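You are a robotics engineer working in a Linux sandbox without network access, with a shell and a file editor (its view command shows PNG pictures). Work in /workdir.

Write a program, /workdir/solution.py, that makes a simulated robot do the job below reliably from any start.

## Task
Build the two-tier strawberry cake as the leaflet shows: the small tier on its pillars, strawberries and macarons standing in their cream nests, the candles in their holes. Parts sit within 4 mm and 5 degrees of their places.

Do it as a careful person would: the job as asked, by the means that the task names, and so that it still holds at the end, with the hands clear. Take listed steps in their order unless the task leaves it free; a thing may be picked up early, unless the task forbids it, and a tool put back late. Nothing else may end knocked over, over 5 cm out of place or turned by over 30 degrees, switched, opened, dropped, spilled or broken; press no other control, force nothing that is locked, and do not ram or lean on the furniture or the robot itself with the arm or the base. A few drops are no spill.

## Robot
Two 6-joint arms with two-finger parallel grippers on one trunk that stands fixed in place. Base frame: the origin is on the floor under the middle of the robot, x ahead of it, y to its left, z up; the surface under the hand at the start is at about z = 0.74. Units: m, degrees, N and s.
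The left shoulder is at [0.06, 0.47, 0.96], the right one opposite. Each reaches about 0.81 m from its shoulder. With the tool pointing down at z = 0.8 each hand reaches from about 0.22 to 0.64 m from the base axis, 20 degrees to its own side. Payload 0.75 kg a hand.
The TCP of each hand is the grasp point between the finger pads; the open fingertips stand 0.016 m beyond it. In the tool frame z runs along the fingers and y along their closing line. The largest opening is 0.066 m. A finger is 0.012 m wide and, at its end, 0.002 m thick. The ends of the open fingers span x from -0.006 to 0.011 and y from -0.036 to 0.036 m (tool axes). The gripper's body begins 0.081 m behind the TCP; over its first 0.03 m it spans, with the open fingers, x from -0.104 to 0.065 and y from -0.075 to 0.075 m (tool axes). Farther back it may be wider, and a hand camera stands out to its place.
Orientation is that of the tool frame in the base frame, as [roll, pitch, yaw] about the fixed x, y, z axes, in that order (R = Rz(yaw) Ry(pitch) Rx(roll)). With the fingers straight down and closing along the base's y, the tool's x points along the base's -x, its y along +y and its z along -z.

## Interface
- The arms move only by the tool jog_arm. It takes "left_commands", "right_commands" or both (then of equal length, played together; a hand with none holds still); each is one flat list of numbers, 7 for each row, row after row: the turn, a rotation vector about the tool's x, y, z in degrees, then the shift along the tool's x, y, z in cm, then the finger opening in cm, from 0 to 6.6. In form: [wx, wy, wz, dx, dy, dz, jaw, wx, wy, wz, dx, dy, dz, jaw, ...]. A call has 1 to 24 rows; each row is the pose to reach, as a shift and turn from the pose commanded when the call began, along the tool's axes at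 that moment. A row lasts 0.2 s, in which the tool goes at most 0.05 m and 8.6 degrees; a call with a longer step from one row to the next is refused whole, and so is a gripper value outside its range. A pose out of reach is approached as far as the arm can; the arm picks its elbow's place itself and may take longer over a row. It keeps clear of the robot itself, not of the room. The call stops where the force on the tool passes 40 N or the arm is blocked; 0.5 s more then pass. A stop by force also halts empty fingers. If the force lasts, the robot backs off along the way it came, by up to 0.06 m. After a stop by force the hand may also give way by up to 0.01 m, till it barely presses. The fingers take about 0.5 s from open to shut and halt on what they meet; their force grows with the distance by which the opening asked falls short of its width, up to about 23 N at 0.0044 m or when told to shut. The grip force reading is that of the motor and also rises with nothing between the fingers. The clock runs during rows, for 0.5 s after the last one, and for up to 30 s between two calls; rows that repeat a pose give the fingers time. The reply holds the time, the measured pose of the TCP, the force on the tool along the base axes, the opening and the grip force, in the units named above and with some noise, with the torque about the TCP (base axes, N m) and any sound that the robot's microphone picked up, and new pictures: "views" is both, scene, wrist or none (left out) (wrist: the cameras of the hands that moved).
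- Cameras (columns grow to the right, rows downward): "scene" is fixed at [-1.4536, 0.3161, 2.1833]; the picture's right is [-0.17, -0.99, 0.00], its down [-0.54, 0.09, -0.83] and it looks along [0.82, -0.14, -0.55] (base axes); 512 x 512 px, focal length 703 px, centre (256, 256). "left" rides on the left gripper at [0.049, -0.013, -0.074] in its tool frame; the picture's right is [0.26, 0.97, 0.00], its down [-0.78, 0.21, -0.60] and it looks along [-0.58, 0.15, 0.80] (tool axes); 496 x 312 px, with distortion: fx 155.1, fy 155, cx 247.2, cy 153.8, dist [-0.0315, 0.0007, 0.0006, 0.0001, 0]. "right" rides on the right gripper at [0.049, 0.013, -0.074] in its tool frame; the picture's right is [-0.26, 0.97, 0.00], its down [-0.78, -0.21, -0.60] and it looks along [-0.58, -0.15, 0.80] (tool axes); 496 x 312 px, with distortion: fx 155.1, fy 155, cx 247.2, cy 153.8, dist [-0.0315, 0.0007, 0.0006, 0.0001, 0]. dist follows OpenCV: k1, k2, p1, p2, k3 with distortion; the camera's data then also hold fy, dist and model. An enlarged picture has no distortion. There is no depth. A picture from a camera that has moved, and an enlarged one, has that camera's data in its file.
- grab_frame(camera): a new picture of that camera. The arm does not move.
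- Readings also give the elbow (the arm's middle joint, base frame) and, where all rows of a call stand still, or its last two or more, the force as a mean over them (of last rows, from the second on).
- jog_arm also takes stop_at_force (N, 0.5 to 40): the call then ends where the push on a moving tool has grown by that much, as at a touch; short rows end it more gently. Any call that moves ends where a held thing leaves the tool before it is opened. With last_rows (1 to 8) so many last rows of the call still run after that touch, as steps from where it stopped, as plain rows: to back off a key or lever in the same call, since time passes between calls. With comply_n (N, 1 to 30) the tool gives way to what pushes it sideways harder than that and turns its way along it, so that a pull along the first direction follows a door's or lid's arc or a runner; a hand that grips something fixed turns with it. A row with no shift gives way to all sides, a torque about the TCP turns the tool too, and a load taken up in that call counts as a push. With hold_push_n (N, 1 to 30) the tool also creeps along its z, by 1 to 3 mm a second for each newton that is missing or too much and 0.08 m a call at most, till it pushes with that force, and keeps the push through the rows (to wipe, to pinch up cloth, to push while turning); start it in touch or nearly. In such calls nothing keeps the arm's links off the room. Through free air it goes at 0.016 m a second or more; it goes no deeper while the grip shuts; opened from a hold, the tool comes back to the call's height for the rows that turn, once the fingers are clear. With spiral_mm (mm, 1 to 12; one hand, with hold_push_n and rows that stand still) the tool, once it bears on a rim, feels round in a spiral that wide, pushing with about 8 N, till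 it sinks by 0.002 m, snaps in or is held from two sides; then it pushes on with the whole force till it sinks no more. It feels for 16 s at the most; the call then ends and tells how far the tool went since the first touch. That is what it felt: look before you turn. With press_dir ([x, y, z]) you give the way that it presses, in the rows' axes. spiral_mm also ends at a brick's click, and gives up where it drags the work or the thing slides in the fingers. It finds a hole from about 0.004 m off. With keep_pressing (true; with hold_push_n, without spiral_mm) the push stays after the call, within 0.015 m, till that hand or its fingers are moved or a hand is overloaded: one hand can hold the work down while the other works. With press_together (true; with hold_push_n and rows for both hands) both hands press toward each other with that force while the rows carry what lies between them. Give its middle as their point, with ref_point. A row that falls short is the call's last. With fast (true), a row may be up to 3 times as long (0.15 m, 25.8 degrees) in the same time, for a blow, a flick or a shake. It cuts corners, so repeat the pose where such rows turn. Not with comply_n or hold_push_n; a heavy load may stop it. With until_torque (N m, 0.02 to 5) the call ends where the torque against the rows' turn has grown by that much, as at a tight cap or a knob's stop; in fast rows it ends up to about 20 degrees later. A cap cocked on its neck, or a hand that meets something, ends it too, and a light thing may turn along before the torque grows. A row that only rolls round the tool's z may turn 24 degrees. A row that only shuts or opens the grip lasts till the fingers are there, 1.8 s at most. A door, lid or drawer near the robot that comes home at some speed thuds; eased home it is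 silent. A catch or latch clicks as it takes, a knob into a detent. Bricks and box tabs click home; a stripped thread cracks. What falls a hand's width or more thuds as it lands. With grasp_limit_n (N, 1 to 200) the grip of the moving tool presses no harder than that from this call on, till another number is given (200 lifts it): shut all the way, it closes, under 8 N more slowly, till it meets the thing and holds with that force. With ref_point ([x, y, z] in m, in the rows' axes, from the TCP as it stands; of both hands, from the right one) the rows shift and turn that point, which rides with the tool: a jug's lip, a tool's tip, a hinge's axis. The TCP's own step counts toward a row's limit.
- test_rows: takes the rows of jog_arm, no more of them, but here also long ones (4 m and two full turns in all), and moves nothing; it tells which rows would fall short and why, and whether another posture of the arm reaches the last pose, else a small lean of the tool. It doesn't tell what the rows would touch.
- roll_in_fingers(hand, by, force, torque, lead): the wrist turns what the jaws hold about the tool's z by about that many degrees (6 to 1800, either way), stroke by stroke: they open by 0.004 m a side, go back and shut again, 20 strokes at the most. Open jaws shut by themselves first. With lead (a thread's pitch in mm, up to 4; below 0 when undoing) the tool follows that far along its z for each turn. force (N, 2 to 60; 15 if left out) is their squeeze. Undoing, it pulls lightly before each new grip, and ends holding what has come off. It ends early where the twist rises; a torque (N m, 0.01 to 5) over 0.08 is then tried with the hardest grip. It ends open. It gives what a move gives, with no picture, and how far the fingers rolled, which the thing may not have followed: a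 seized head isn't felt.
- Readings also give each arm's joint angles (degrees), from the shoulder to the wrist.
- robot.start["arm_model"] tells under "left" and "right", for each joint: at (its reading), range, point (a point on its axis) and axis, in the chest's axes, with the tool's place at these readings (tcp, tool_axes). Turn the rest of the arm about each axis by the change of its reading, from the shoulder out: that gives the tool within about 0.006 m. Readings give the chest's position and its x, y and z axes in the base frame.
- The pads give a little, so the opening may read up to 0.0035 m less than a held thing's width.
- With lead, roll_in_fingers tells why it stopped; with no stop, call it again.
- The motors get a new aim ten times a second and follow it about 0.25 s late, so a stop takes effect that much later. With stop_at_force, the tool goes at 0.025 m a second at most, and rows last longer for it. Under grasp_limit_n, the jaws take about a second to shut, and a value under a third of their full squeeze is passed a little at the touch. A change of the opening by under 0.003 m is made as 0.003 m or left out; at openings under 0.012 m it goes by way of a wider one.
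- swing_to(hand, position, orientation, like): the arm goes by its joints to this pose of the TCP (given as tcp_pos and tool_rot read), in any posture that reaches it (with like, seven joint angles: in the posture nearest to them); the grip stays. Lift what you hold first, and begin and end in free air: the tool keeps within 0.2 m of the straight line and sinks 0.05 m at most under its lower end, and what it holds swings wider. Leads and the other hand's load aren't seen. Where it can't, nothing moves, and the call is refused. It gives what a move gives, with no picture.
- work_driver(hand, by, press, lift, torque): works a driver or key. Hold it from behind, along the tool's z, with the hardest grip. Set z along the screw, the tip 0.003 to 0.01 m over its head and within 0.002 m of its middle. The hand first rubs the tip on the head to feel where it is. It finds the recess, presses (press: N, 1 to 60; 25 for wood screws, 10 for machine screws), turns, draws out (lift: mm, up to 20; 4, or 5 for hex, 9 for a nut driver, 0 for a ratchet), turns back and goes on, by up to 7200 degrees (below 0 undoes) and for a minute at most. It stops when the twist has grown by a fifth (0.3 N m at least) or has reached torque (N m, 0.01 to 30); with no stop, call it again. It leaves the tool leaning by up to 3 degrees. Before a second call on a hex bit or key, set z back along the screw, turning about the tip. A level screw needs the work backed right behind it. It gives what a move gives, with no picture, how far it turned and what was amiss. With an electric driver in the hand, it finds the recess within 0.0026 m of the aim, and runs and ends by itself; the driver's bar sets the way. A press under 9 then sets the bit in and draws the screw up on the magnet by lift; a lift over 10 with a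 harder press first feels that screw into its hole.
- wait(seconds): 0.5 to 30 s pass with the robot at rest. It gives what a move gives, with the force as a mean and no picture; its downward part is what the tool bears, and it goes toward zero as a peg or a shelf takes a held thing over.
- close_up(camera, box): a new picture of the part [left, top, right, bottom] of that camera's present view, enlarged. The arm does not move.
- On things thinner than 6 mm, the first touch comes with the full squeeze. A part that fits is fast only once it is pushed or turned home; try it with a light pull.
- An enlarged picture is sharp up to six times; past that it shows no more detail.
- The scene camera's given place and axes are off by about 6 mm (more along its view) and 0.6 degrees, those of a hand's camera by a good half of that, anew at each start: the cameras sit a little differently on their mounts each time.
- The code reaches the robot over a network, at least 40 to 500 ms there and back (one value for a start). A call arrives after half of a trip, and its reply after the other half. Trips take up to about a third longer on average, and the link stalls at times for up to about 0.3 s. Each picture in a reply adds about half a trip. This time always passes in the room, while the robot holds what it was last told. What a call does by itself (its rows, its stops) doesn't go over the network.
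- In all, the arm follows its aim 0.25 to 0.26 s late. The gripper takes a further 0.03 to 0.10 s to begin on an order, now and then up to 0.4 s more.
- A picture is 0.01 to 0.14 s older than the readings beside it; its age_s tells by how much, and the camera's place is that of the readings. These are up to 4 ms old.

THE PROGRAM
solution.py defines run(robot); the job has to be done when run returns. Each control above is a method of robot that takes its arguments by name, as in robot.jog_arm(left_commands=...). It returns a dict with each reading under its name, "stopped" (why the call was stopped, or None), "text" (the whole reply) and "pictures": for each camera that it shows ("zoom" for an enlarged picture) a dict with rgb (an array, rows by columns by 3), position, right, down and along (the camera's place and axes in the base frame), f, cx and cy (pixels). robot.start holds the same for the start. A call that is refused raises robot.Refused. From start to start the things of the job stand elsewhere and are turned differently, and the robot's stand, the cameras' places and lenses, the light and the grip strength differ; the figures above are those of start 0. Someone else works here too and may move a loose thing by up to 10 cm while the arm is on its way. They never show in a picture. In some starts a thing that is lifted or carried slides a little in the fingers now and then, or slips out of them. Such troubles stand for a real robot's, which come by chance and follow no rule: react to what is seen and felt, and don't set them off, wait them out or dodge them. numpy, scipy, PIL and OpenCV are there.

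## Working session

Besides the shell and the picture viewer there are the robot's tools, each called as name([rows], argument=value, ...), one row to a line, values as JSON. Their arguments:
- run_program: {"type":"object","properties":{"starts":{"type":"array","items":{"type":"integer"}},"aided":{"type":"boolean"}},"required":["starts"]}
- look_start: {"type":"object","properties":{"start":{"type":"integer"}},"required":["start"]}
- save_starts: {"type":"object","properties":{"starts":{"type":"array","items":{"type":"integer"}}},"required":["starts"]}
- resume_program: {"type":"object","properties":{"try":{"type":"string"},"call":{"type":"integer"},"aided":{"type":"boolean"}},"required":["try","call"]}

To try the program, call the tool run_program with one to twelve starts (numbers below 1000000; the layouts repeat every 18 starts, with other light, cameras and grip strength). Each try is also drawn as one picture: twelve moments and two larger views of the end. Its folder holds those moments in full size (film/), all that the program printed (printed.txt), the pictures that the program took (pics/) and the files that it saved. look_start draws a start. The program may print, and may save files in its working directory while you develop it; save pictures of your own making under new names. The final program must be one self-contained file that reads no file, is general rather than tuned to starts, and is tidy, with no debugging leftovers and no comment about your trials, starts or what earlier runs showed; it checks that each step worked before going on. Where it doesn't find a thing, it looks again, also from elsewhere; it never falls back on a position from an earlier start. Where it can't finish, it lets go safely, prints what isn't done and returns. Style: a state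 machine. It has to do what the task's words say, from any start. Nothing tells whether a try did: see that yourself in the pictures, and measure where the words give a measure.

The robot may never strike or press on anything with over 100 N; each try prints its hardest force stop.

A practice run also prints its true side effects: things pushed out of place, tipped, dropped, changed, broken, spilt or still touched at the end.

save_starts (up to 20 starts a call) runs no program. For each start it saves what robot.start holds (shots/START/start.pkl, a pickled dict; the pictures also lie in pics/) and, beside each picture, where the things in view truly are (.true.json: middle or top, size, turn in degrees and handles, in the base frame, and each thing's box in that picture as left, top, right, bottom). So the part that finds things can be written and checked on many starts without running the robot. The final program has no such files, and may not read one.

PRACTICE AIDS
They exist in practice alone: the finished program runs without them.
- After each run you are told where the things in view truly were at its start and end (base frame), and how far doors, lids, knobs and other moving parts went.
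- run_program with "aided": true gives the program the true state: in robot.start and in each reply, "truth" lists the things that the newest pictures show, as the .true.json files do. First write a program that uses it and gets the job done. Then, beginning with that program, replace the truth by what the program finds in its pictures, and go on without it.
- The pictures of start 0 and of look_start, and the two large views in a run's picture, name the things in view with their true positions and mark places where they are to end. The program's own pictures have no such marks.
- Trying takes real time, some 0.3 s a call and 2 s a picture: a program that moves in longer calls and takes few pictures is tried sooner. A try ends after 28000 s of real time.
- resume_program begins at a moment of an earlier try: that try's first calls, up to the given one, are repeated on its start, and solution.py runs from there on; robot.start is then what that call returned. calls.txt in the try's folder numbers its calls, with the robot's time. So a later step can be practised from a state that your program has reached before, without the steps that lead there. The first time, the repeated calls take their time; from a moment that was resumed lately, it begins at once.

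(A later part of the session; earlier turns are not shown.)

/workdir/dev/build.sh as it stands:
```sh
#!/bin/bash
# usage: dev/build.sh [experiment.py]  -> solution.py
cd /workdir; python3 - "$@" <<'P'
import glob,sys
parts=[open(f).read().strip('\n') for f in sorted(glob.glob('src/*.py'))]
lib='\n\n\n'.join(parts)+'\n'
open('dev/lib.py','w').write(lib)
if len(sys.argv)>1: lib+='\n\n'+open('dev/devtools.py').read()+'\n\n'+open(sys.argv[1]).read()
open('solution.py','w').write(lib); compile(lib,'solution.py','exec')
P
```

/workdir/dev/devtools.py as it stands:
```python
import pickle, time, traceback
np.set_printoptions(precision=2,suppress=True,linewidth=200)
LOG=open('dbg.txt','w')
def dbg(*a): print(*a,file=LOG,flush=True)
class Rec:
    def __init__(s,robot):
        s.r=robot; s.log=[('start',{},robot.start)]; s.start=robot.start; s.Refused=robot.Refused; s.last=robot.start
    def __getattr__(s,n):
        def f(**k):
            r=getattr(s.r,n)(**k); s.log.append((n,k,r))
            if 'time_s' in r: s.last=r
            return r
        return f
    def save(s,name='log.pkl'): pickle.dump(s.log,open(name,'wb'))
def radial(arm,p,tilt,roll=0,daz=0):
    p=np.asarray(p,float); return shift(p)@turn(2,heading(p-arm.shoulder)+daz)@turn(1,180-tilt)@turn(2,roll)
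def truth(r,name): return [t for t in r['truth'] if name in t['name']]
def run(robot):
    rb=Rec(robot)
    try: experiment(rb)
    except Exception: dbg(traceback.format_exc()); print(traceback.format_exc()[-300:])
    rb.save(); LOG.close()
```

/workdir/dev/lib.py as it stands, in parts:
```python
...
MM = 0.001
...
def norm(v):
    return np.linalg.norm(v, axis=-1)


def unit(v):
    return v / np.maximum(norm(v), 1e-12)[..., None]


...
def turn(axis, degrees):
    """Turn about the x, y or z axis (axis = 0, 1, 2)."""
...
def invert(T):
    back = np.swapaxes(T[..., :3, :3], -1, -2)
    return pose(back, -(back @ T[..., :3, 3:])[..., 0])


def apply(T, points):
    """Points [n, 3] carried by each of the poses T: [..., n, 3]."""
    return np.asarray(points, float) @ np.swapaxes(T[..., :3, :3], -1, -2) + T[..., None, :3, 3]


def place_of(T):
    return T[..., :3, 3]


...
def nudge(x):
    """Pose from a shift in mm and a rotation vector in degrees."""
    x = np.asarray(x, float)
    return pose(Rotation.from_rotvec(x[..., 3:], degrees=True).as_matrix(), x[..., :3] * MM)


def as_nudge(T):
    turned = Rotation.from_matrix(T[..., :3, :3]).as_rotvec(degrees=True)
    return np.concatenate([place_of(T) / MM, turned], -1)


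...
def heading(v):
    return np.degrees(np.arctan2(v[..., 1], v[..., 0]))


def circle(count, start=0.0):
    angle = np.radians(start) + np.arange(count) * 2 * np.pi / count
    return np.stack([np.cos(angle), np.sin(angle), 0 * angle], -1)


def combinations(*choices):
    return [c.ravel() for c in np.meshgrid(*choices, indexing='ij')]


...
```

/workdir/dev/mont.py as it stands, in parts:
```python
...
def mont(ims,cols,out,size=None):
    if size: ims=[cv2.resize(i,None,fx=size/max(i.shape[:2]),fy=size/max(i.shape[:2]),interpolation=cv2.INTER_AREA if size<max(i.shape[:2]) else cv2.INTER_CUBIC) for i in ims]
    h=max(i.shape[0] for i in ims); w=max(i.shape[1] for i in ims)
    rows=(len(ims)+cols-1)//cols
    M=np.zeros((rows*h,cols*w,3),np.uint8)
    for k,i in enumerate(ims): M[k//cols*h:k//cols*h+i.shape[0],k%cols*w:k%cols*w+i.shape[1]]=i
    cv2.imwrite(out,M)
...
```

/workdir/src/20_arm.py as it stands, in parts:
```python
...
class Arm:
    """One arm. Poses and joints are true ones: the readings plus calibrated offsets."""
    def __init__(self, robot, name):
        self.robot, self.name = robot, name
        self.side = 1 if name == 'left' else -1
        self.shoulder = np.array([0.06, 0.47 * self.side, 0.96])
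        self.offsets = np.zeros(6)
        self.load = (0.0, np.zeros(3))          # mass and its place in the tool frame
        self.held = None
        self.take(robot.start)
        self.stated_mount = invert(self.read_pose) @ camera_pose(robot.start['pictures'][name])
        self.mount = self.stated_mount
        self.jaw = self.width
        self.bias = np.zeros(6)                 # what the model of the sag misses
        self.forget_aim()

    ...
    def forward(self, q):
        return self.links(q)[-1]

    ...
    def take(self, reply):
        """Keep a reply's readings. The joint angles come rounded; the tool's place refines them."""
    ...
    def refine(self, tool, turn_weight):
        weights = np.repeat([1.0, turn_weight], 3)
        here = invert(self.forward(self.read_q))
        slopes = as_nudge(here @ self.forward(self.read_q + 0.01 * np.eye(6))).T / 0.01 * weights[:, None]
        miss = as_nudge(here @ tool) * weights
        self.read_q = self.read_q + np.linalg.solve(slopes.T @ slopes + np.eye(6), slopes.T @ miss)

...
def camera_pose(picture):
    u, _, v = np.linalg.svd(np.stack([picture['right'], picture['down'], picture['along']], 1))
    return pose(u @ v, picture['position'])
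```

```bash
cd /workdir; cat > src/30_vision.py <<'E'
# ---------------------------------------------------------------------------
# Pictures, colours, and fitting known shapes to the edges in pictures
# ---------------------------------------------------------------------------

def ramp(x, low, high):
    return np.clip((x - low) / (high - low), 0, 1)


class Tones:
    """Colours (1 = the white of the cream) and how much they look like each material, from 0 to 1."""

    def __init__(self, rgb):
        total = rgb.sum(-1) + 0.05
        self.red, self.blue = (rgb[..., 0] - rgb[..., 1]) / total, (rgb[..., 2] - rgb[..., 1]) / total
        self.light = total / 3

    def icing(self):
        return ramp(self.red + self.blue, 0, 0.13) * ramp(self.red, 0.32, 0.2) * ramp(self.light, 0.2, 0.4)

    def cream(self):
        return ramp(self.red + self.blue, 0.13, 0) * ramp(self.light, 0.2, 0.4)

    def hole(self):
        return ramp(self.light, 1.1, 0.2)

    def board(self):
        return ramp(self.red + self.blue, -0.03, -0.25)

    def berry(self):
        return ramp(self.red + self.blue / 2, 0.13, 0.42) * ramp(self.light, 0.04, 0.12)

    def macaron(self):
        return ramp(-self.red - self.blue / 3, -0.01, 0.09) * ramp(self.blue, -0.3, -0.22) * ramp(self.light, 0.1, 0.25)

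    def white(self):
        return ramp(np.hypot(self.red, self.blue), 0.09, 0.02) * ramp(self.light, 0.3, 0.55)

    def candle(self):
        return ramp(self.blue - self.red, 0.03, 0.17) * ramp(self.light, 0.3, 0.5)


class View:
    """A picture without distortion, the true pose of its camera, and the part that nothing hides."""

    def __init__(self, picture, arm):
        self.arm, self.read_q = arm, arm.read_q
        self.camera = arm.tool @ arm.mount
        self.f, self.centre = picture['f'], np.array([picture['cx'], picture['cy']])
        self.rgb = cv2.GaussianBlur(picture['rgb'].astype(np.float32), (0, 0), 0.7) / arm.white.astype(np.float32)
        self.clear = np.zeros(self.rgb.shape[:2], np.uint8)
        self.clear[2:-2, 2:-2] = 1
        for finger in finger_points(arm.width):
            self.hide(apply(arm.tool, finger), 2 + 0.012 * self.f)

    def project(self, points, camera=None):
        """Pixels of points [..., 3], and their depths."""
        camera = self.camera if camera is None else camera
        seen = (points - place_of(camera)) @ camera[:3, :3]
        depth = seen[..., 2]
        return self.centre + self.f * seen[..., :2] / np.maximum(depth, 1e-4)[..., None], depth

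    def hide(self, points, margin=2):
        pixels, depth = self.project(points)
        if np.sum(depth > 0.004) > 2:
            hull = cv2.convexHull(np.clip(pixels[depth > 0.004], -2e4, 2e4).astype(np.int32))
            cv2.fillConvexPoly(self.clear, hull, 0)
            cv2.polylines(self.clear, [hull], True, 0, int(2 * margin) + 1)

    def sample(self, image, pixels):
        flat = np.clip(np.nan_to_num(pixels.reshape(-1, 2)) - 0.5, -9, 9999).astype(np.float32)
        grid = np.pad(flat, ((0, -len(flat) % 512 + 512), (0, 0))).reshape(-1, 512, 2)
        values = cv2.remap(image, grid, None, cv2.INTER_LINEAR).reshape((-1,) + image.shape[2:])
        return values[:len(flat)].reshape(pixels.shape[:-1] + image.shape[2:])

    def read(self, material, points):
        """How much the points look like a material, and which of them are in plain view."""
        pixels, depth = self.project(points)
        return self.sample(material(Tones(self.rgb)), pixels), (self.sample(self.clear, pixels) > 0) & (depth > 0.02)


def edge_equations(view, shape, T, reach, floor):
    """Seek a shape's outline within reach of where the pose T puts it.

    Returns, for each edge found, its offset in mm and how a nudge of the pose changes that offset,
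    and the number of outline points in plain view.
    """
    camera = invert(T) @ view.camera
    points, normals, kinds = shape.outline(place_of(camera))
    pixels, depth = view.project(points, camera)
    shown = (depth > 0.02) & (view.sample(view.clear, pixels) > 0) & (apply(T, points)[:, 2] > floor)
    points, normals, kinds, pixels, depth = (a[shown] for a in (points, normals, kinds, pixels, depth))
    if len(points) < 6:
        return np.zeros(0), np.zeros((0, 6)), len(points)
    slant = (normals @ camera[:3, :3])[:, :2]
    gain = view.f * MM / depth / norm(slant)                    # pixels for a mm along the normal
    span = int(np.clip(reach * np.median(gain), 2, 70))
    steps = np.arange(-span - 3, span + 3.01, 0.5)
    line = pixels[:, None] + steps[:, None] * unit(slant)[:, None]
    tones = Tones(view.sample(view.rgb, line))
    profile = np.choose(kinds[:, None], [material(tones) for material in shape.materials])
    drop = ndimage.correlate1d(profile, np.array([1, 2, 3, 3, 2, 0, -2, -3, -3, -2, -1]) / 11)
    drop *= ndimage.minimum_filter1d(view.sample(view.clear, line), 7)
    drop, steps = drop[:, 5:-5], steps[5:-5]
    best = np.clip(np.argmax(drop * (1 - 0.4 * np.abs(steps) / span), 1), 1, len(steps) - 2)
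    before, peak, after = (drop[np.arange(len(best)), best + k] for k in (-1, 0, 1))
    found = (peak > 0.2) & (peak >= before) & (peak >= after)
    offsets = (steps[best] + 0.25 * (before - after) / np.minimum(before - 2 * peak + after, -1e-6)) / gain
    slopes = np.hstack([normals, np.cross(points, normals) / MM * np.pi / 180])
    return offsets[found], slopes[found], len(points)


class Fit:
    """The pose of a shape that best explains the edges in some views.

    freedom: how far (mm, degrees, along the shape's own axes) the pose may be from the guess.
    Each view may be off by a little by itself, as the calibration is not perfect.
    """

    def __init__(self, shape, guess, views, freedom, reach=5.0, floor=0.0, slop=(0.35, 0.15)):
        stiffness = np.concatenate([np.asarray(freedom, float)] + [np.repeat(slop, 3)] * len(views)) ** -2.0
        x = np.zeros(len(stiffness))
        self.pose, self.shown, self.matched = guess, np.zeros(len(views)), np.zeros(len(views))
        for reach in np.geomspace(reach, min(reach, 0.9), 6):
            edges = [edge_equations(view, shape, self.pose @ nudge(x[6 * k + 6:6 * k + 12]), reach, floor)
                     for k, view in enumerate(views)]
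            step = np.zeros(len(x))
            for _ in range(4):
                H, g = np.diag(stiffness), -stiffness * x
                for k, (offsets, slopes, self.shown[k]) in enumerate(edges):
                    J = np.zeros((len(slopes), len(x)))
                    J[:, :6] = J[:, 6 * k + 6:6 * k + 12] = slopes
                    left = offsets - J @ step
                    noise = 0.12 + 0.3 * norm(place_of(views[k].camera) - place_of(guess)) / views[k].f / MM
                    weights = min(1, 30 / max(len(left), 1)) / (noise ** 2 * (1 + (left / (noise + reach / 5)) ** 2))
                    H, g = H + J.T * weights @ J, g + J.T * weights @ offsets
                    self.matched[k] = np.sum(np.abs(left) < 2.5 * noise)
                step = np.linalg.solve(H, g)
            x += step
            self.pose = self.pose @ nudge(step[:6])
        self.covariance = np.linalg.inv(H)[:6, :6]
        self.doubt = np.sqrt(np.diag(self.covariance))
        self.support = self.matched.sum() / max(self.shown.sum(), 10)
E
cat > src/40_shapes.py <<'E'
# ---------------------------------------------------------------------------
# The shapes of the hand and of the cake's parts (written in mm)
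# ---------------------------------------------------------------------------

TABLE = 0.74
CAKE_HEIGHT, CAKE_RADIUS, BOARD_RADIUS = 0.074, 0.1085, 0.13
NEST_HEIGHT = 0.007
HOLES = turn(2, 45 + 90 * np.arange(4)) @ shift(0.04277 * X)
ROUND_NESTS = turn(2, 45 + 90 * np.arange(4)) @ shift(0.0847 * X)
SQUARE_NESTS = turn(2, 90 * np.arange(4)) @ shift(0.0877 * X)
FINGER = np.array([  # z, x from, x to, y from, y to (from the gripping face)
    [16, -1, 9, 0, 2], [-2, -8, 12, 0, 10], [-20, -15, 16, 3, 18.5], [-35, -22, 23, 3, 23], [-50, -30, 30, 3, 23],
    [-72, -22, 22, 0, 23]]) * MM


def finger_points(opening, count=23):
    """Points along the four long edges of each finger, in the tool frame."""
    z = np.linspace(FINGER[-1, 0], FINGER[0, 0], count)
    x0, x1, y0, y1 = (np.interp(z, FINGER[::-1, 0], FINGER[::-1, k]) for k in range(1, 5))
    edges = np.vstack([np.stack([x, y + opening / 2, z], 1) for x in (x0, x1) for y in (y0, y1)])
    return edges, edges * [1, -1, 1]


def tube_outline(centres, tangents, radius, eye):
    normals = unit(np.cross(tangents, centres - eye))
    return np.vstack([centres + radius * normals, centres - radius * normals]), np.vstack([normals, -normals])


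def rim_outline(centre, radius, count, eye, far_side=False):
    outward = circle(count, 3)
    points = centre + radius * outward
    normals = unit(np.cross(np.cross(Z, outward), points - eye))
    normals *= np.sign(np.sum(normals * outward, 1))[:, None]
    keep = (np.sum((eye - points) * outward, 1) < -0.005) | (not far_side)
    return points[keep], normals[keep]


def round_nest_outline(centre, eye):
    return tube_outline(centre + 3.5 * MM * Z + 17.96 * MM * circle(24), np.cross(Z, circle(24)), 3.33 * MM, eye)


def join_outlines(*groups):
    pieces = [(*piece, np.full(len(piece[0]), kind)) for kind, group in enumerate(groups) for piece in group]
    return [np.concatenate(column) for column in zip(*pieces)]


class LargeTier:
    """Its origin is the middle of its top; x points at a square nest."""
    materials = (Tones.cream, Tones.hole, Tones.icing)

    def outline(self, eye):
        cream = [round_nest_outline(centre, eye) for centre in place_of(ROUND_NESTS)]
        spread = np.linspace(-0.65, 0.65, 6)[:, None]
        for nest in SQUARE_NESTS:
            for out, along in ((13.27 * X, 15.06 * Y), (15.06 * Y, 13.27 * X)):
                for sign in (1, -1):
                    centres = apply(nest, (sign * out + spread * along + 3.5 * Z) * MM)
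                    cream.append(tube_outline(centres, nest[:3, :3] @ along, 3.2 * MM, eye))
        holes = [rim_outline(centre - 1.3 * MM * Z, 7.31 * MM, 24, eye) for centre in place_of(HOLES)]
        return join_outlines(cream, holes, [rim_outline(-0.5 * MM * Z, CAKE_RADIUS, 120, eye, far_side=True)])


LARGE_TIER = LargeTier()
E
cat > src/50_calibration.py <<'E'
# ---------------------------------------------------------------------------
# Calibration: the large tier is the target that both hands' cameras measure
# ---------------------------------------------------------------------------

def cake_template(yaw, scale, cell):
    half = int(0.13 / cell)
    template = np.zeros((2 * half + 1,) * 2, np.float32)
    corners = np.array([[1, 1, 0], [1, -1, 0], [-1, -1, 0], [-1, 1, 0]]) * [0.0133, 0.0151, 0]

    def cells(frame, points):
        return np.round((apply(turn(2, yaw) @ frame, points)[..., :2] * scale / cell + half) * 16).astype(np.int32)

    cv2.fillPoly(template, [cells(np.eye(4), 0.116 * circle(60))], -1, shift=4)
    cv2.fillPoly(template, [cells(np.eye(4), 0.107 * circle(60))], 0.3, shift=4)
    cv2.polylines(template, [*cells(ROUND_NESTS, 0.018 * circle(24)), *cells(SQUARE_NESTS, corners)], True, -2, 3,
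                  shift=4)
    return template / scale ** 2


def spot_cake(view, near, span, yaws):
    """A rough pose of the large tier from one view, even by an arm that isn't calibrated yet."""
    cell, level = 0.002, TABLE + CAKE_HEIGHT
    line = np.arange(-span - 0.13, span + 0.13, cell)
    x, y = np.meshgrid(near[0] + line, near[1] + line)
    pink, shown = view.read(Tones.icing, np.stack([x, y, 0 * x + level], -1))
    best = (-np.inf,)
    for yaw, scale in zip(*combinations(yaws, (0.92, 1, 1.08))):
        template = cake_template(yaw, scale, cell)
        _, score, _, corner = cv2.minMaxLoc(cv2.matchTemplate((pink - 0.5) * shown, template, cv2.TM_CCORR))
        best = max(best, (score, yaw, scale, *line[np.add(corner, len(template) // 2)]))
    _, yaw, scale, dx, dy = best
    eye = place_of(view.camera)
    return shift(eye + (np.array([near[0] + dx, near[1] + dy, level]) - eye) / scale) @ turn(2, yaw)


def fit_cake(view, guess):
    return Fit(LARGE_TIER, guess, [view], freedom=(10, 10, 10, 5, 5, 5), reach=7, slop=(0.15, 0.05))


def balance_white(view, cake):
    """Make the cream look white to this camera."""
    rings = apply(cake @ ROUND_NESTS, 0.018 * circle(24) + 5 * MM * Z).reshape(-1, 3)
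    pixels, _ = view.project(rings)
    colours = view.sample(view.rgb, pixels)[view.sample(view.clear, pixels) > 0]
    if len(colours) > 20:
        view.arm.white = view.arm.white * np.median(colours, 0)


class Calibration:
    """Finds the offsets of the joints, the cameras' true mounts and the pose of the large tier."""

    def __init__(self, arms):
        self.arms, self.sightings = arms, []

    def add(self, view, fit):
        spread = fit.covariance + np.diag([0.2, 0.2, 0.2, 0.05, 0.05, 0.05]) ** 2
        self.sightings.append((view.arm, view.read_q, invert(view.camera) @ fit.pose,
                               np.linalg.inv(np.linalg.cholesky(spread))))

    def solve(self, cake):
        """Returns the cake's pose and each sighting's misfit in standard deviations."""
        owner, read_q, seen, whiten = (np.array(column) for column in zip(*self.sightings))
        expected = np.concatenate([[1.2, 0.3, 0.3, 3, 3, 3, 4, 4, 4, 0.4, 0.4, 0.4]] * 2 + [[200, 200, 1, 20]])

        def cake_at(x):
            return shift([*(place_of(cake)[:2] + x[24:26] * MM), TABLE + CAKE_HEIGHT + x[26] * MM]) @ turn(
                2, heading(cake[:3, 0]) + x[27])

        def misfits(x):
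            cameras = np.zeros_like(seen)
            for arm, own in zip(self.arms, x[:24].reshape(2, 12)):
                cameras[owner == arm] = (arm.forward(read_q[owner == arm] + own[:6])
                                         @ shift(own[6:9] * MM) @ arm.stated_mount @ nudge([0, 0, 0, *own[9:]]))
            return (whiten @ as_nudge(invert(cameras @ seen) @ cake_at(x))[..., None])[..., 0]

        x = np.zeros(28)
        for scale in (30, 5, 2):
            x = least_squares(lambda x: np.concatenate([misfits(x).ravel(), x / expected]), x, loss='cauchy',
                              f_scale=scale, x_scale=np.minimum(expected, 3), max_nfev=25).x
        for arm, own in zip(self.arms, x[:24].reshape(2, 12)):
            arm.offsets = own[:6]
            arm.mount = shift(own[6:9] * MM) @ arm.stated_mount @ nudge([0, 0, 0, *own[9:]])
        return cake_at(x), norm(misfits(x)) / np.sqrt(6)
E
python3 - <<'P'
s=open('/workdir/src/20_arm.py').read()
s=s.replace("        self.jaw = self.width\n","        self.white = np.full(3, 190.0)          # how this camera sees white\n        self.jaw = self.width\n",1)
open('/workdir/src/20_arm.py','w').write(s)
P
dev/build.sh; cat > dev/off.py <<'E'
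import pickle,sys,glob,time,os
sys.path.insert(0,'/workdir/dev'); from lib import *; from mont import mont
np.set_printoptions(precision=2,suppress=True,linewidth=200)
def load(run,start=''):
    log=pickle.load(open(glob.glob(f'/workdir/runs/{run:03d}_start{start}*/log.pkl')[0],'rb'))
    class RB: start=log[0][2]
    return log,{h:Arm(RB,h) for h in('left','right')}
def views(log,arms):
    for i,(n,k,r) in enumerate(log[1:]):
        if 'left_tcp_pos' in r:
            for a in arms.values(): a.take(r)
        if n=='close_up' and k['camera']!='scene':
            a=arms[k['camera']]; p=r['pictures']['zoom']; a.refine(camera_pose(p)@invert(a.stated_mount),10); v=View(p,a); v.i=i+1; v.raw=p['rgb']; yield v
def draw(v,shape=None,T=None,im=None,col=(0,255,0),z=2):
    if im is None:
        im=np.clip(v.rgb*200,0,255).astype(np.uint8)[...,::-1].copy(); c,_=cv2.findContours(v.clear,cv2.RETR_LIST,cv2.CHAIN_APPROX_NONE); cv2.drawContours(im,c,-1,(0,200,255),1); im=cv2.resize(im,None,fx=z,fy=z,interpolation=cv2.INTER_CUBIC)
    if shape is not None:
        cam=invert(T)@v.camera; p,n,k=shape.outline(place_of(cam))
        for u in v.project(p,cam)[0]:
            if np.abs(u).max()<2000: cv2.circle(im,tuple(np.round((u*z-.5)*16).astype(int)),14,col,-1,cv2.LINE_AA,4)
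    return im
def truth(r,name): return [t for t in r['truth'] if name in t['name']]
def show(ims,cols,size=None):
    mont(ims,cols,'/workdir/dev/m.png',size)
if os.path.exists('/workdir/dev/m.png'): os.remove('/workdir/dev/m.png')
E
cat > dev/t.py <<'E'
from off import *
ims=[]; rng=np.random.default_rng(0)
for s in (12,2,7):
    log,arms=load(9,s); tr=truth(log[0][2],'large')[0]; cal=Calibration(list(arms.values())); t=time.time(); sup=[]
    for i,v in enumerate(views(log,arms)):
        g=spot_cake(v,tr['centre'],0.07,np.arange(-12,13,4)); f=fit_cake(v,g); sup.append((f.support,f.matched[0]))
        if f.support>.5: cal.add(v,f)
        if i%45==0: balance_white(v,f.pose); print(v.arm.white)
        if i in(5,60): ims.append(draw(v,LARGE_TIER,f.pose,z=1))
    print('t',(time.time()-t)/90,np.percentile(sup,[0,5,20,50],axis=0).T); t=time.time()
    C,m=cal.solve(g); print(time.time()-t,place_of(C)*1000,heading(C[:3,0]),tr['centre'],tr['yaw'],np.percentile(m,[50,90,100]))
    ref={}
    for h,a in arms.items(): print(a.offsets,as_nudge(a.mount@invert(a.stated_mount))); ref[h]=(a.offsets.copy(),a.mount.copy())
    S=cal.sightings
    for n in (7,10,14):
      E=[]
      for rep in range(4):
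        cal.sightings=[S[i] for a in arms.values() for i in rng.choice([j for j,x in enumerate(S) if x[0] is a],n,replace=False)]; C2,_=cal.solve(g)
        for h,a in arms.items():
            Q=np.array([x[1] for x in S if x[0] is a]); E+=list(norm(place_of(invert(C2)@a.forward(Q+a.offsets))-place_of(invert(C)@a.forward(Q+ref[h][0])))*1000)
      print(n,np.percentile(E,[50,90,100]))
show(ims,3)
E
python3 dev/t.py
```

```text
Traceback (most recent call last):
  File "/workdir/dev/t.py", line 6, in <module>
    g=spot_cake(v,tr['centre'],0.07,np.arange(-12,13,4)); f=fit_cake(v,g); sup.append((f.support,f.matched[0]))
  File "/workdir/dev/lib.py", line 571, in spot_cake
    _, score, _, corner = cv2.minMaxLoc(cv2.matchTemplate((pink - 0.5) * shown, template, cv2.TM_CCORR))
                                        ~~~~~~~~~~~~~~~~~^^^^^^^^^^^^^^^^^^^^^^^^^^^^^^^^^^^^^^^^^^^^^^
cv2.error: OpenCV(4.12.0) /io/opencv/modules/imgproc/src/templmatch.cpp:1168: error: (-215:Assertion failed) (depth == CV_8U || depth == CV_32F) && type == _templ.type() && _img.dims() <= 2 in function 'matchTemplate'
```

```bash
cd /workdir && ls -la . src dev && wc -l src/* && cat src/10_geometry.py src/20_arm.py
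```

```text
.:
total 64
drwxr-xr-x  8 agent agent  4096 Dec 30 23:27 .
drwxr-xr-x 22 root  root   4096 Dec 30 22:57 ..
drwxr-xr-x  3 agent agent  4096 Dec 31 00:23 dev
drwxr-xr-x  2 agent agent  4096 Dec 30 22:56 pics
drwxr-xr-x 26 agent agent  4096 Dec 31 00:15 runs
drwxr-xr-x 20 agent agent  4096 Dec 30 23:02 shots
-rw-r--r--  1 agent agent 28771 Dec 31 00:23 solution.py
drwxr-xr-x  2 agent agent  4096 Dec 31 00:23 src
drwxr-xr-x  3 agent agent  4096 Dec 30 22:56 start0

dev:
total 124332
drwxr-xr-x 3 agent agent      4096 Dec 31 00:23 .
drwxr-xr-x 8 agent agent      4096 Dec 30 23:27 ..
drwxr-xr-x 2 agent agent      4096 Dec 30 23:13 __pycache__
-rw-r--r-- 1 agent agent      7418 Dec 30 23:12 base.py
-rwxr-xr-x 1 agent agent       421 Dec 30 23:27 build.sh
-rw-r--r-- 1 agent agent 116368058 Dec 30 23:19 cal0.pkl
-rw-r--r-- 1 agent agent   1263391 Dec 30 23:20 cal1.pkl
-rw-r--r-- 1 agent agent      1837 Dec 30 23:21 cal2.pkl
-rw-r--r-- 1 agent agent       952 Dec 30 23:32 devtools.py
-rw-r--r-- 1 agent agent      1060 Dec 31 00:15 e1.py
-rw-r--r-- 1 agent agent      1065 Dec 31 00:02 e2.py
-rw-r--r-- 1 agent agent      3084 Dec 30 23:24 fing.py
-rw-r--r-- 1 agent agent      5983 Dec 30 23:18 fit.py
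-rw-r--r-- 1 agent agent      1176 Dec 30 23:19 fit2.py
-rw-r--r-- 1 agent agent      1787 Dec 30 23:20 fit3.py
-rw-r--r-- 1 agent agent      2105 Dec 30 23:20 fit4.py
-rw-r--r-- 1 agent agent      1261 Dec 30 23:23 fric.py
-rw-r--r-- 1 agent agent      1967 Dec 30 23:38 id.py
-rw-r--r-- 1 agent agent       869 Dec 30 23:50 id2.py
-rw-r--r-- 1 agent agent       712 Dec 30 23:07 kin0.py
-rw-r--r-- 1 agent agent     28771 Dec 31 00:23 lib.py
-rw-r--r-- 1 agent agent    952526 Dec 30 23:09 m2.png
-rw-r--r-- 1 agent agent   1492660 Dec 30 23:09 m3.png
-rw-r--r-- 1 agent agent       832 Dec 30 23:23 mont.py
-rw-r--r-- 1 agent agent      1517 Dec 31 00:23 off.py
-rwxr-xr-x 1 agent agent       198 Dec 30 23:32 p.sh
-rw-r--r-- 1 agent agent   2273537 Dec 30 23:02 sc0.png
-rw-r--r-- 1 agent agent   2354830 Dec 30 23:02 sc1.png
-rw-r--r-- 1 agent agent   2454272 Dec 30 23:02 sc2.png
-rw-r--r-- 1 agent agent       739 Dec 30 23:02 sum.py
-rw-r--r-- 1 agent agent       608 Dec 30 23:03 sum2.py
-rw-r--r-- 1 agent agent      1357 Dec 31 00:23 t.py

src:
total 44
drwxr-xr-x 2 agent agent  4096 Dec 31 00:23 .
drwxr-xr-x 8 agent agent  4096 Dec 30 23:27 ..
-rw-r--r-- 1 agent agent  3066 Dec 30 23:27 10_geometry.py
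-rw-r--r-- 1 agent agent 11247 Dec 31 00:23 20_arm.py
-rw-r--r-- 1 agent agent  7256 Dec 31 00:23 30_vision.py
-rw-r--r-- 1 agent agent  2968 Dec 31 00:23 40_shapes.py
-rw-r--r-- 1 agent agent  4226 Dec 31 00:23 50_calibration.py
  109 src/10_geometry.py
  220 src/20_arm.py
  142 src/30_vision.py
   63 src/40_shapes.py
   83 src/50_calibration.py
  617 total
import cv2
import numpy as np
from scipy import ndimage
from scipy.optimize import least_squares
from scipy.spatial.transform import Rotation

X, Y, Z = np.eye(3)
MM = 0.001


class Trouble(Exception):
    """A step did not work; the state machine decides how to go on."""


# ---------------------------------------------------------------------------
# Poses (4 x 4 matrices; metres and degrees; most helpers work on stacks)
# ---------------------------------------------------------------------------

def norm(v):
    return np.linalg.norm(v, axis=-1)


def unit(v):
    return v / np.maximum(norm(v), 1e-12)[..., None]


def pose(rotation=np.eye(3), position=np.zeros(3)):
    rotation, position = np.asarray(rotation, float), np.asarray(position, float)
    T = np.zeros(np.broadcast_shapes(rotation.shape[:-2], position.shape[:-1]) + (4, 4))
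    T[..., :3, :3], T[..., :3, 3], T[..., 3, 3] = rotation, position, 1
    return T


def shift(position):
    return pose(position=position)


def turn(axis, degrees):
    """Turn about the x, y or z axis (axis = 0, 1, 2)."""
    angle = np.radians(degrees)
    i, j = (axis + 1) % 3, (axis + 2) % 3
    T = np.zeros(np.shape(angle) + (4, 4))
    T[..., axis, axis] = T[..., 3, 3] = 1
    T[..., i, i] = T[..., j, j] = np.cos(angle)
    T[..., j, i], T[..., i, j] = np.sin(angle), -np.sin(angle)
    return T


def invert(T):
    back = np.swapaxes(T[..., :3, :3], -1, -2)
    return pose(back, -(back @ T[..., :3, 3:])[..., 0])


def apply(T, points):
    """Points [n, 3] carried by each of the poses T: [..., n, 3]."""
    return np.asarray(points, float) @ np.swapaxes(T[..., :3, :3], -1, -2) + T[..., None, :3, 3]


def place_of(T):
    return T[..., :3, 3]


def axis_of(T):
    return T[..., :3, 2]


def nudge(x):
    """Pose from a shift in mm and a rotation vector in degrees."""
    x = np.asarray(x, float)
    return pose(Rotation.from_rotvec(x[..., 3:], degrees=True).as_matrix(), x[..., :3] * MM)


def as_nudge(T):
    turned = Rotation.from_matrix(T[..., :3, :3]).as_rotvec(degrees=True)
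    return np.concatenate([place_of(T) / MM, turned], -1)


def blend(A, B, t):
    """Poses on the straight way from A to B."""
    return A @ nudge(np.multiply.outer(t, as_nudge(invert(A) @ B)))


def frame_along(axis, position=np.zeros(3)):
    """A frame whose z is the axis and whose y is level."""
    axis = unit(np.asarray(axis, float))
    side = np.cross(Z, axis)
    side = unit(np.where(norm(side)[..., None] < 1e-6, Y, side))
    return pose(np.stack([np.cross(side, axis), side, axis], -1), position)


def angle_between(a, b):
    return np.degrees(np.arccos(np.clip(np.sum(unit(a) * unit(b), -1), -1, 1)))


def heading(v):
    return np.degrees(np.arctan2(v[..., 1], v[..., 0]))


def circle(count, start=0.0):
    angle = np.radians(start) + np.arange(count) * 2 * np.pi / count
    return np.stack([np.cos(angle), np.sin(angle), 0 * angle], -1)


def combinations(*choices):
    return [c.ravel() for c in np.meshgrid(*choices, indexing='ij')]


def ease(t):
    return t * t * (3 - 2 * t)
# ---------------------------------------------------------------------------
# The arms: kinematics, and motion that makes up for sag and joint friction
# ---------------------------------------------------------------------------

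UPPER_ARM = np.array([0.0595, 0, 0.3])
FOREARM = 0.3
WRIST_TO_TCP = 0.1998
JOINT_LOW = np.array([-120, -70, 25, -165, 9, -167.0])
JOINT_HIGH = np.array([120, 66, 160, 165, 120, 167.0])
PARK = np.array([0, -35, 110, 0, 85, 0.0])
OPEN = 0.066
SAG = np.array([0, 0.18, 0.22, 1.1, 0.6, 0])             # degrees per N m of weight
FRICTION = np.array([0.28, 0.66, 0.3, 0.1, 0.1, 0.1])   # half the dead band, degrees
RUN_UP = np.array([0.6, 1.1, 0.6, 0.4, 0.6, 0.4])       # a detour long enough to free every joint


class Arm:
    """One arm. Poses and joints are true ones: the readings plus calibrated offsets."""

    def __init__(self, robot, name):
        self.robot, self.name = robot, name
        self.side = 1 if name == 'left' else -1
        self.shoulder = np.array([0.06, 0.47 * self.side, 0.96])
        self.offsets = np.zeros(6)
        self.load = (0.0, np.zeros(3))          # mass and its place in the tool frame
        self.held = None
        self.take(robot.start)
        self.stated_mount = invert(self.read_pose) @ camera_pose(robot.start['pictures'][name])
        self.mount = self.stated_mount
        self.white = np.full(3, 190.0)          # how this camera sees white
        self.jaw = self.width
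        self.bias = np.zeros(6)                 # what the model of the sag misses
        self.forget_aim()

    # Kinematics

    def links(self, q):
        """The frames of the six joints and of the tool."""
        q, s = np.asarray(q, float), self.side
        steps = [shift(self.shoulder) @ turn(2, -s * q[..., 0]), turn(1, q[..., 1]),
                 shift(UPPER_ARM) @ turn(1, q[..., 2]), shift(FOREARM * Z) @ turn(2, -s * q[..., 3]),
                 turn(1, q[..., 4]), turn(2, -s * q[..., 5]), shift(WRIST_TO_TCP * Z)]
        frames = steps[:1]
        for step in steps[1:]:
            frames.append(frames[-1] @ step)
        return frames

    def forward(self, q):
        return self.links(q)[-1]

    def solve(self, T):
        """Joint angles for tool poses; nan where the arm is too short."""
        s, upper = self.side, norm(UPPER_ARM)
        wrist = place_of(T) - WRIST_TO_TCP * axis_of(T) - self.shoulder
        cosine = (norm(wrist) ** 2 - upper ** 2 - FOREARM ** 2) / (2 * upper * FOREARM)
        bend = np.arccos(np.where(np.abs(cosine) <= 1, cosine, np.nan))
        kink = np.arctan2(UPPER_ARM[0], UPPER_ARM[2])
        lean = (np.arctan2(norm(wrist[..., :2]), wrist[..., 2]) - kink
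                - np.arctan2(FOREARM * np.sin(bend), upper + FOREARM * np.cos(bend)))
        M = invert(turn(2, heading(wrist)) @ turn(1, np.degrees(lean + bend + kink))) @ T
        return np.degrees(np.stack([
            -s * np.arctan2(wrist[..., 1], wrist[..., 0]), lean, bend + kink,
            -s * np.arctan2(M[..., 1, 2], M[..., 0, 2]), np.arccos(np.clip(M[..., 2, 2], -1, 1)),
            -s * np.arctan2(M[..., 2, 1], -M[..., 2, 0])], -1))

    def within_limits(self, q, slack=0.0):
        read = q - self.offsets
        return np.all((read > JOINT_LOW - slack) & (read < JOINT_HIGH + slack), -1)

    def weight_torques(self, q):
        frames = self.links(q)
        masses = [(1, 0.8, 0.65 * UPPER_ARM), (2, 0.32, 0.105 * Z), (3, 0.41, -0.06 * Z), (4, 0.12, 0.045 * Z),
                  (5, 0.55, [-0.01, 0, 0.11]), (6, *self.load)]
        torques = np.zeros(np.shape(q))
        for j in range(1, 6):
            axis = frames[j][..., :3, 1] if j in (1, 2, 4) else -self.side * axis_of(frames[j])
            for link, mass, at in masses:
                if link >= j:
                    lever = place_of(frames[link] @ shift(at)) - place_of(frames[j])
                    torques[..., j] += np.sum(np.cross(lever, -9.81 * mass * Z) * axis, -1)
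        return torques

    @property
    def q(self):
        return self.read_q + self.offsets

    @property
    def tool(self):
        return self.forward(self.q)

    # Talking to the robot

    def take(self, reply):
        """Keep a reply's readings. The joint angles come rounded; the tool's place refines them."""
        turned = Rotation.from_euler('xyz', reply[self.name + '_tool_rot'], degrees=True)
        self.read_pose = pose(turned.as_matrix(), reply[self.name + '_tcp_pos'])
        self.width = reply[self.name + '_gripper_width']
        self.force = np.array(reply[self.name + '_ft_force'])
        self.read_q = np.delete(np.array(reply[self.name + '_joint angles'], float), 2)
        self.refine(self.read_pose, turn_weight=1)

    def refine(self, tool, turn_weight):
        weights = np.repeat([1.0, turn_weight], 3)
        here = invert(self.forward(self.read_q))
        slopes = as_nudge(here @ self.forward(self.read_q + 0.01 * np.eye(6))).T / 0.01 * weights[:, None]
        miss = as_nudge(here @ tool) * weights
        self.read_q = self.read_q + np.linalg.solve(slopes.T @ slopes + np.eye(6), slopes.T @ miss)

    def lead(self, read_q):
        """How far the aims must lead the joints to hold them there without the help of friction."""
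        return self.bias - SAG * self.weight_torques(read_q)

    def forget_aim(self):
        """The robot has set its own aim (at the start or at a stop): take it to be where the arm is."""
        self.aim = self.read_q + self.lead(self.read_q)
        self.aim_known = False

    def renew_aim(self):
        """In free air: give the robot an absolute aim, since rows only count from the last one."""
        aim = self.read_q + self.lead(self.read_q)
        T = self.forward(aim)
        angles = Rotation.from_matrix(T[:3, :3]).as_euler('xyz', degrees=True)
        try:
            self.take(self.robot.swing_to(hand=self.name, position=place_of(T).tolist(),
                                          orientation=angles.tolist(), like=np.insert(aim, 2, 0).tolist()))
        except self.robot.Refused:
            return
        self.aim, self.aim_known = aim, True

    def send(self, aims, **options):
        """Play joint aims as rows; raises Trouble where the robot ends the call early."""
        aims = list(aims)
        while aims:
            rows, begin = [], self.forward(self.aim)
            while aims and len(rows) < 24:
                step = as_nudge(invert(self.forward(self.aim)) @ self.forward(aims[0]))
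                size = max(norm(step[:3]) / 47, norm(step[3:]) / 8.2)
                self.aim = aims.pop(0) if size <= 1 else self.aim + (aims[0] - self.aim) / np.ceil(size + 0.1)
                row = as_nudge(invert(begin) @ self.forward(self.aim))
                rows.append([*row[3:], *row[:3] / 10, float(np.clip(self.jaw * 100, 0, 6.6))])
            try:
                reply = self.robot.jog_arm(**{self.name + '_commands': np.ravel(rows).tolist()}, **options)
            except self.robot.Refused as refusal:
                self.forget_aim()
                raise Trouble(f'the {self.name} arm refused a move: {refusal}')
            self.take(reply)
            if reply['stopped'] or 'out of reach' in reply['text']:
                self.forget_aim()
                raise Trouble(f"the {self.name} arm stopped: {reply['stopped'] or 'out of reach'}")

    def follow(self, path, learn=0.25, **options):
        """Move through true joint angles, one set for each row, beginning at the present ones.

        A joint's aim leads it by the friction band while it moves; the last miss refines the model.
        """
        path = np.asarray(path) - self.offsets
        speed = np.diff(path, axis=0)
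        direction = np.clip(30 * speed / np.maximum(np.abs(speed).max(0), 1e-9), -1, 1)
        moves = np.abs(speed).sum(0) > 0.12
        direction = np.vstack([direction[:1] / 2, direction, direction[-1:]]) * moves
        path = np.vstack([path, path[-1]])
        self.send(path + self.lead(path) + FRICTION * direction, **options)
        self.bias += learn * (np.abs(direction[-1]) > 0.3) * np.clip(path[-1] - self.read_q, -0.8, 0.8)

    def swing(self, goal):
        """Move straight in joint space."""
        way = self.forward(np.linspace(self.q, goal, 21))
        steps = as_nudge(invert(way[:-1]) @ way[1:])
        rows = max(norm(steps[:, :3]).max() * 20 / 28, norm(steps[:, 3:]).max() * 20 / 5.3,
                   np.abs(goal - self.q).max() / 6)
        self.follow(self.q + np.outer(ease(np.linspace(0, 1, int(rows) + 5)), goal - self.q), learn=0.1)

    def glide(self, goal, speed=0.04, **options):
        """Move the tool along a straight line, with a soft start and end."""
        step = as_nudge(invert(self.tool) @ goal)
        rows = max(norm(step[:3]) * MM / speed / 0.2, norm(step[3:]) / 3, np.sqrt(3 * norm(step[:3])))
        path = self.solve(blend(self.tool, goal, ease(np.linspace(0, 1, int(rows) + 3))))
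        if not self.within_limits(path, slack=3.5).all() or np.abs(np.diff(path, axis=0)).max() > 25:
            raise Trouble(f'the {self.name} arm cannot follow that line')
        self.follow(path, **options)

    def miss(self, goal, point=np.zeros(3)):
        return (apply(goal, [point]) - apply(self.tool, [point]))[0]

    def settle(self, goal, onward=-Z, point=np.zeros(3), within=0.7 * MM):
        """Come to a pose again and again, every joint the way it will go on, till a point of the tool is in line."""
        q = self.solve(goal)
        run_up = np.where(self.solve(shift(10 * MM * onward) @ goal) > q, -RUN_UP, RUN_UP)
        for learn in (0.8, 0.6, 0.5, 0.4, 0.3, 0.3):
            if norm(np.cross(self.miss(goal, point), onward)) < within:
                return
            self.follow(np.vstack([np.linspace(self.q, q + run_up, 4),
                                   q + np.outer(np.linspace(1, 0, 9)[1:] ** 1.6, run_up)]), learn=learn)
            within += 0.05 * MM

    def advance(self, step):
        """Shift the aim and nothing else; returns how far the tool fell short of that step."""
        before = self.tool
        shares = ease(np.linspace(0, 1, int(np.sqrt(3 * norm(step) / MM)) + 2))
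        path = self.solve(shift(np.outer(np.append(shares[1:], 1), step)) @ before) - self.q
        if not self.within_limits(path + self.q, slack=4).all():
            raise Trouble(f'the {self.name} arm is at the end of its reach')
        sag = self.lead(self.read_q + path) - self.lead(self.read_q)
        self.send(self.aim + path + sag)
        return norm(step) - (place_of(self.tool) - place_of(before)) @ unit(step)

    def set_jaw(self, opening, force=None):
        self.jaw = opening
        self.send([self.aim] * 3, **({} if force is None else {'grasp_limit_n': force}))

    def look(self, box=(0, 0, 496, 312)):
        """An enlarged picture, with the true pose of the camera."""
        picture = self.robot.close_up(camera=self.name, box=[int(b) for b in box])['pictures']['zoom']
        self.refine(camera_pose(picture) @ invert(self.stated_mount), turn_weight=10)
        return View(picture, self)


def camera_pose(picture):
    u, _, v = np.linalg.svd(np.stack([picture['right'], picture['down'], picture['along']], 1))
    return pose(u @ v, picture['position'])
```

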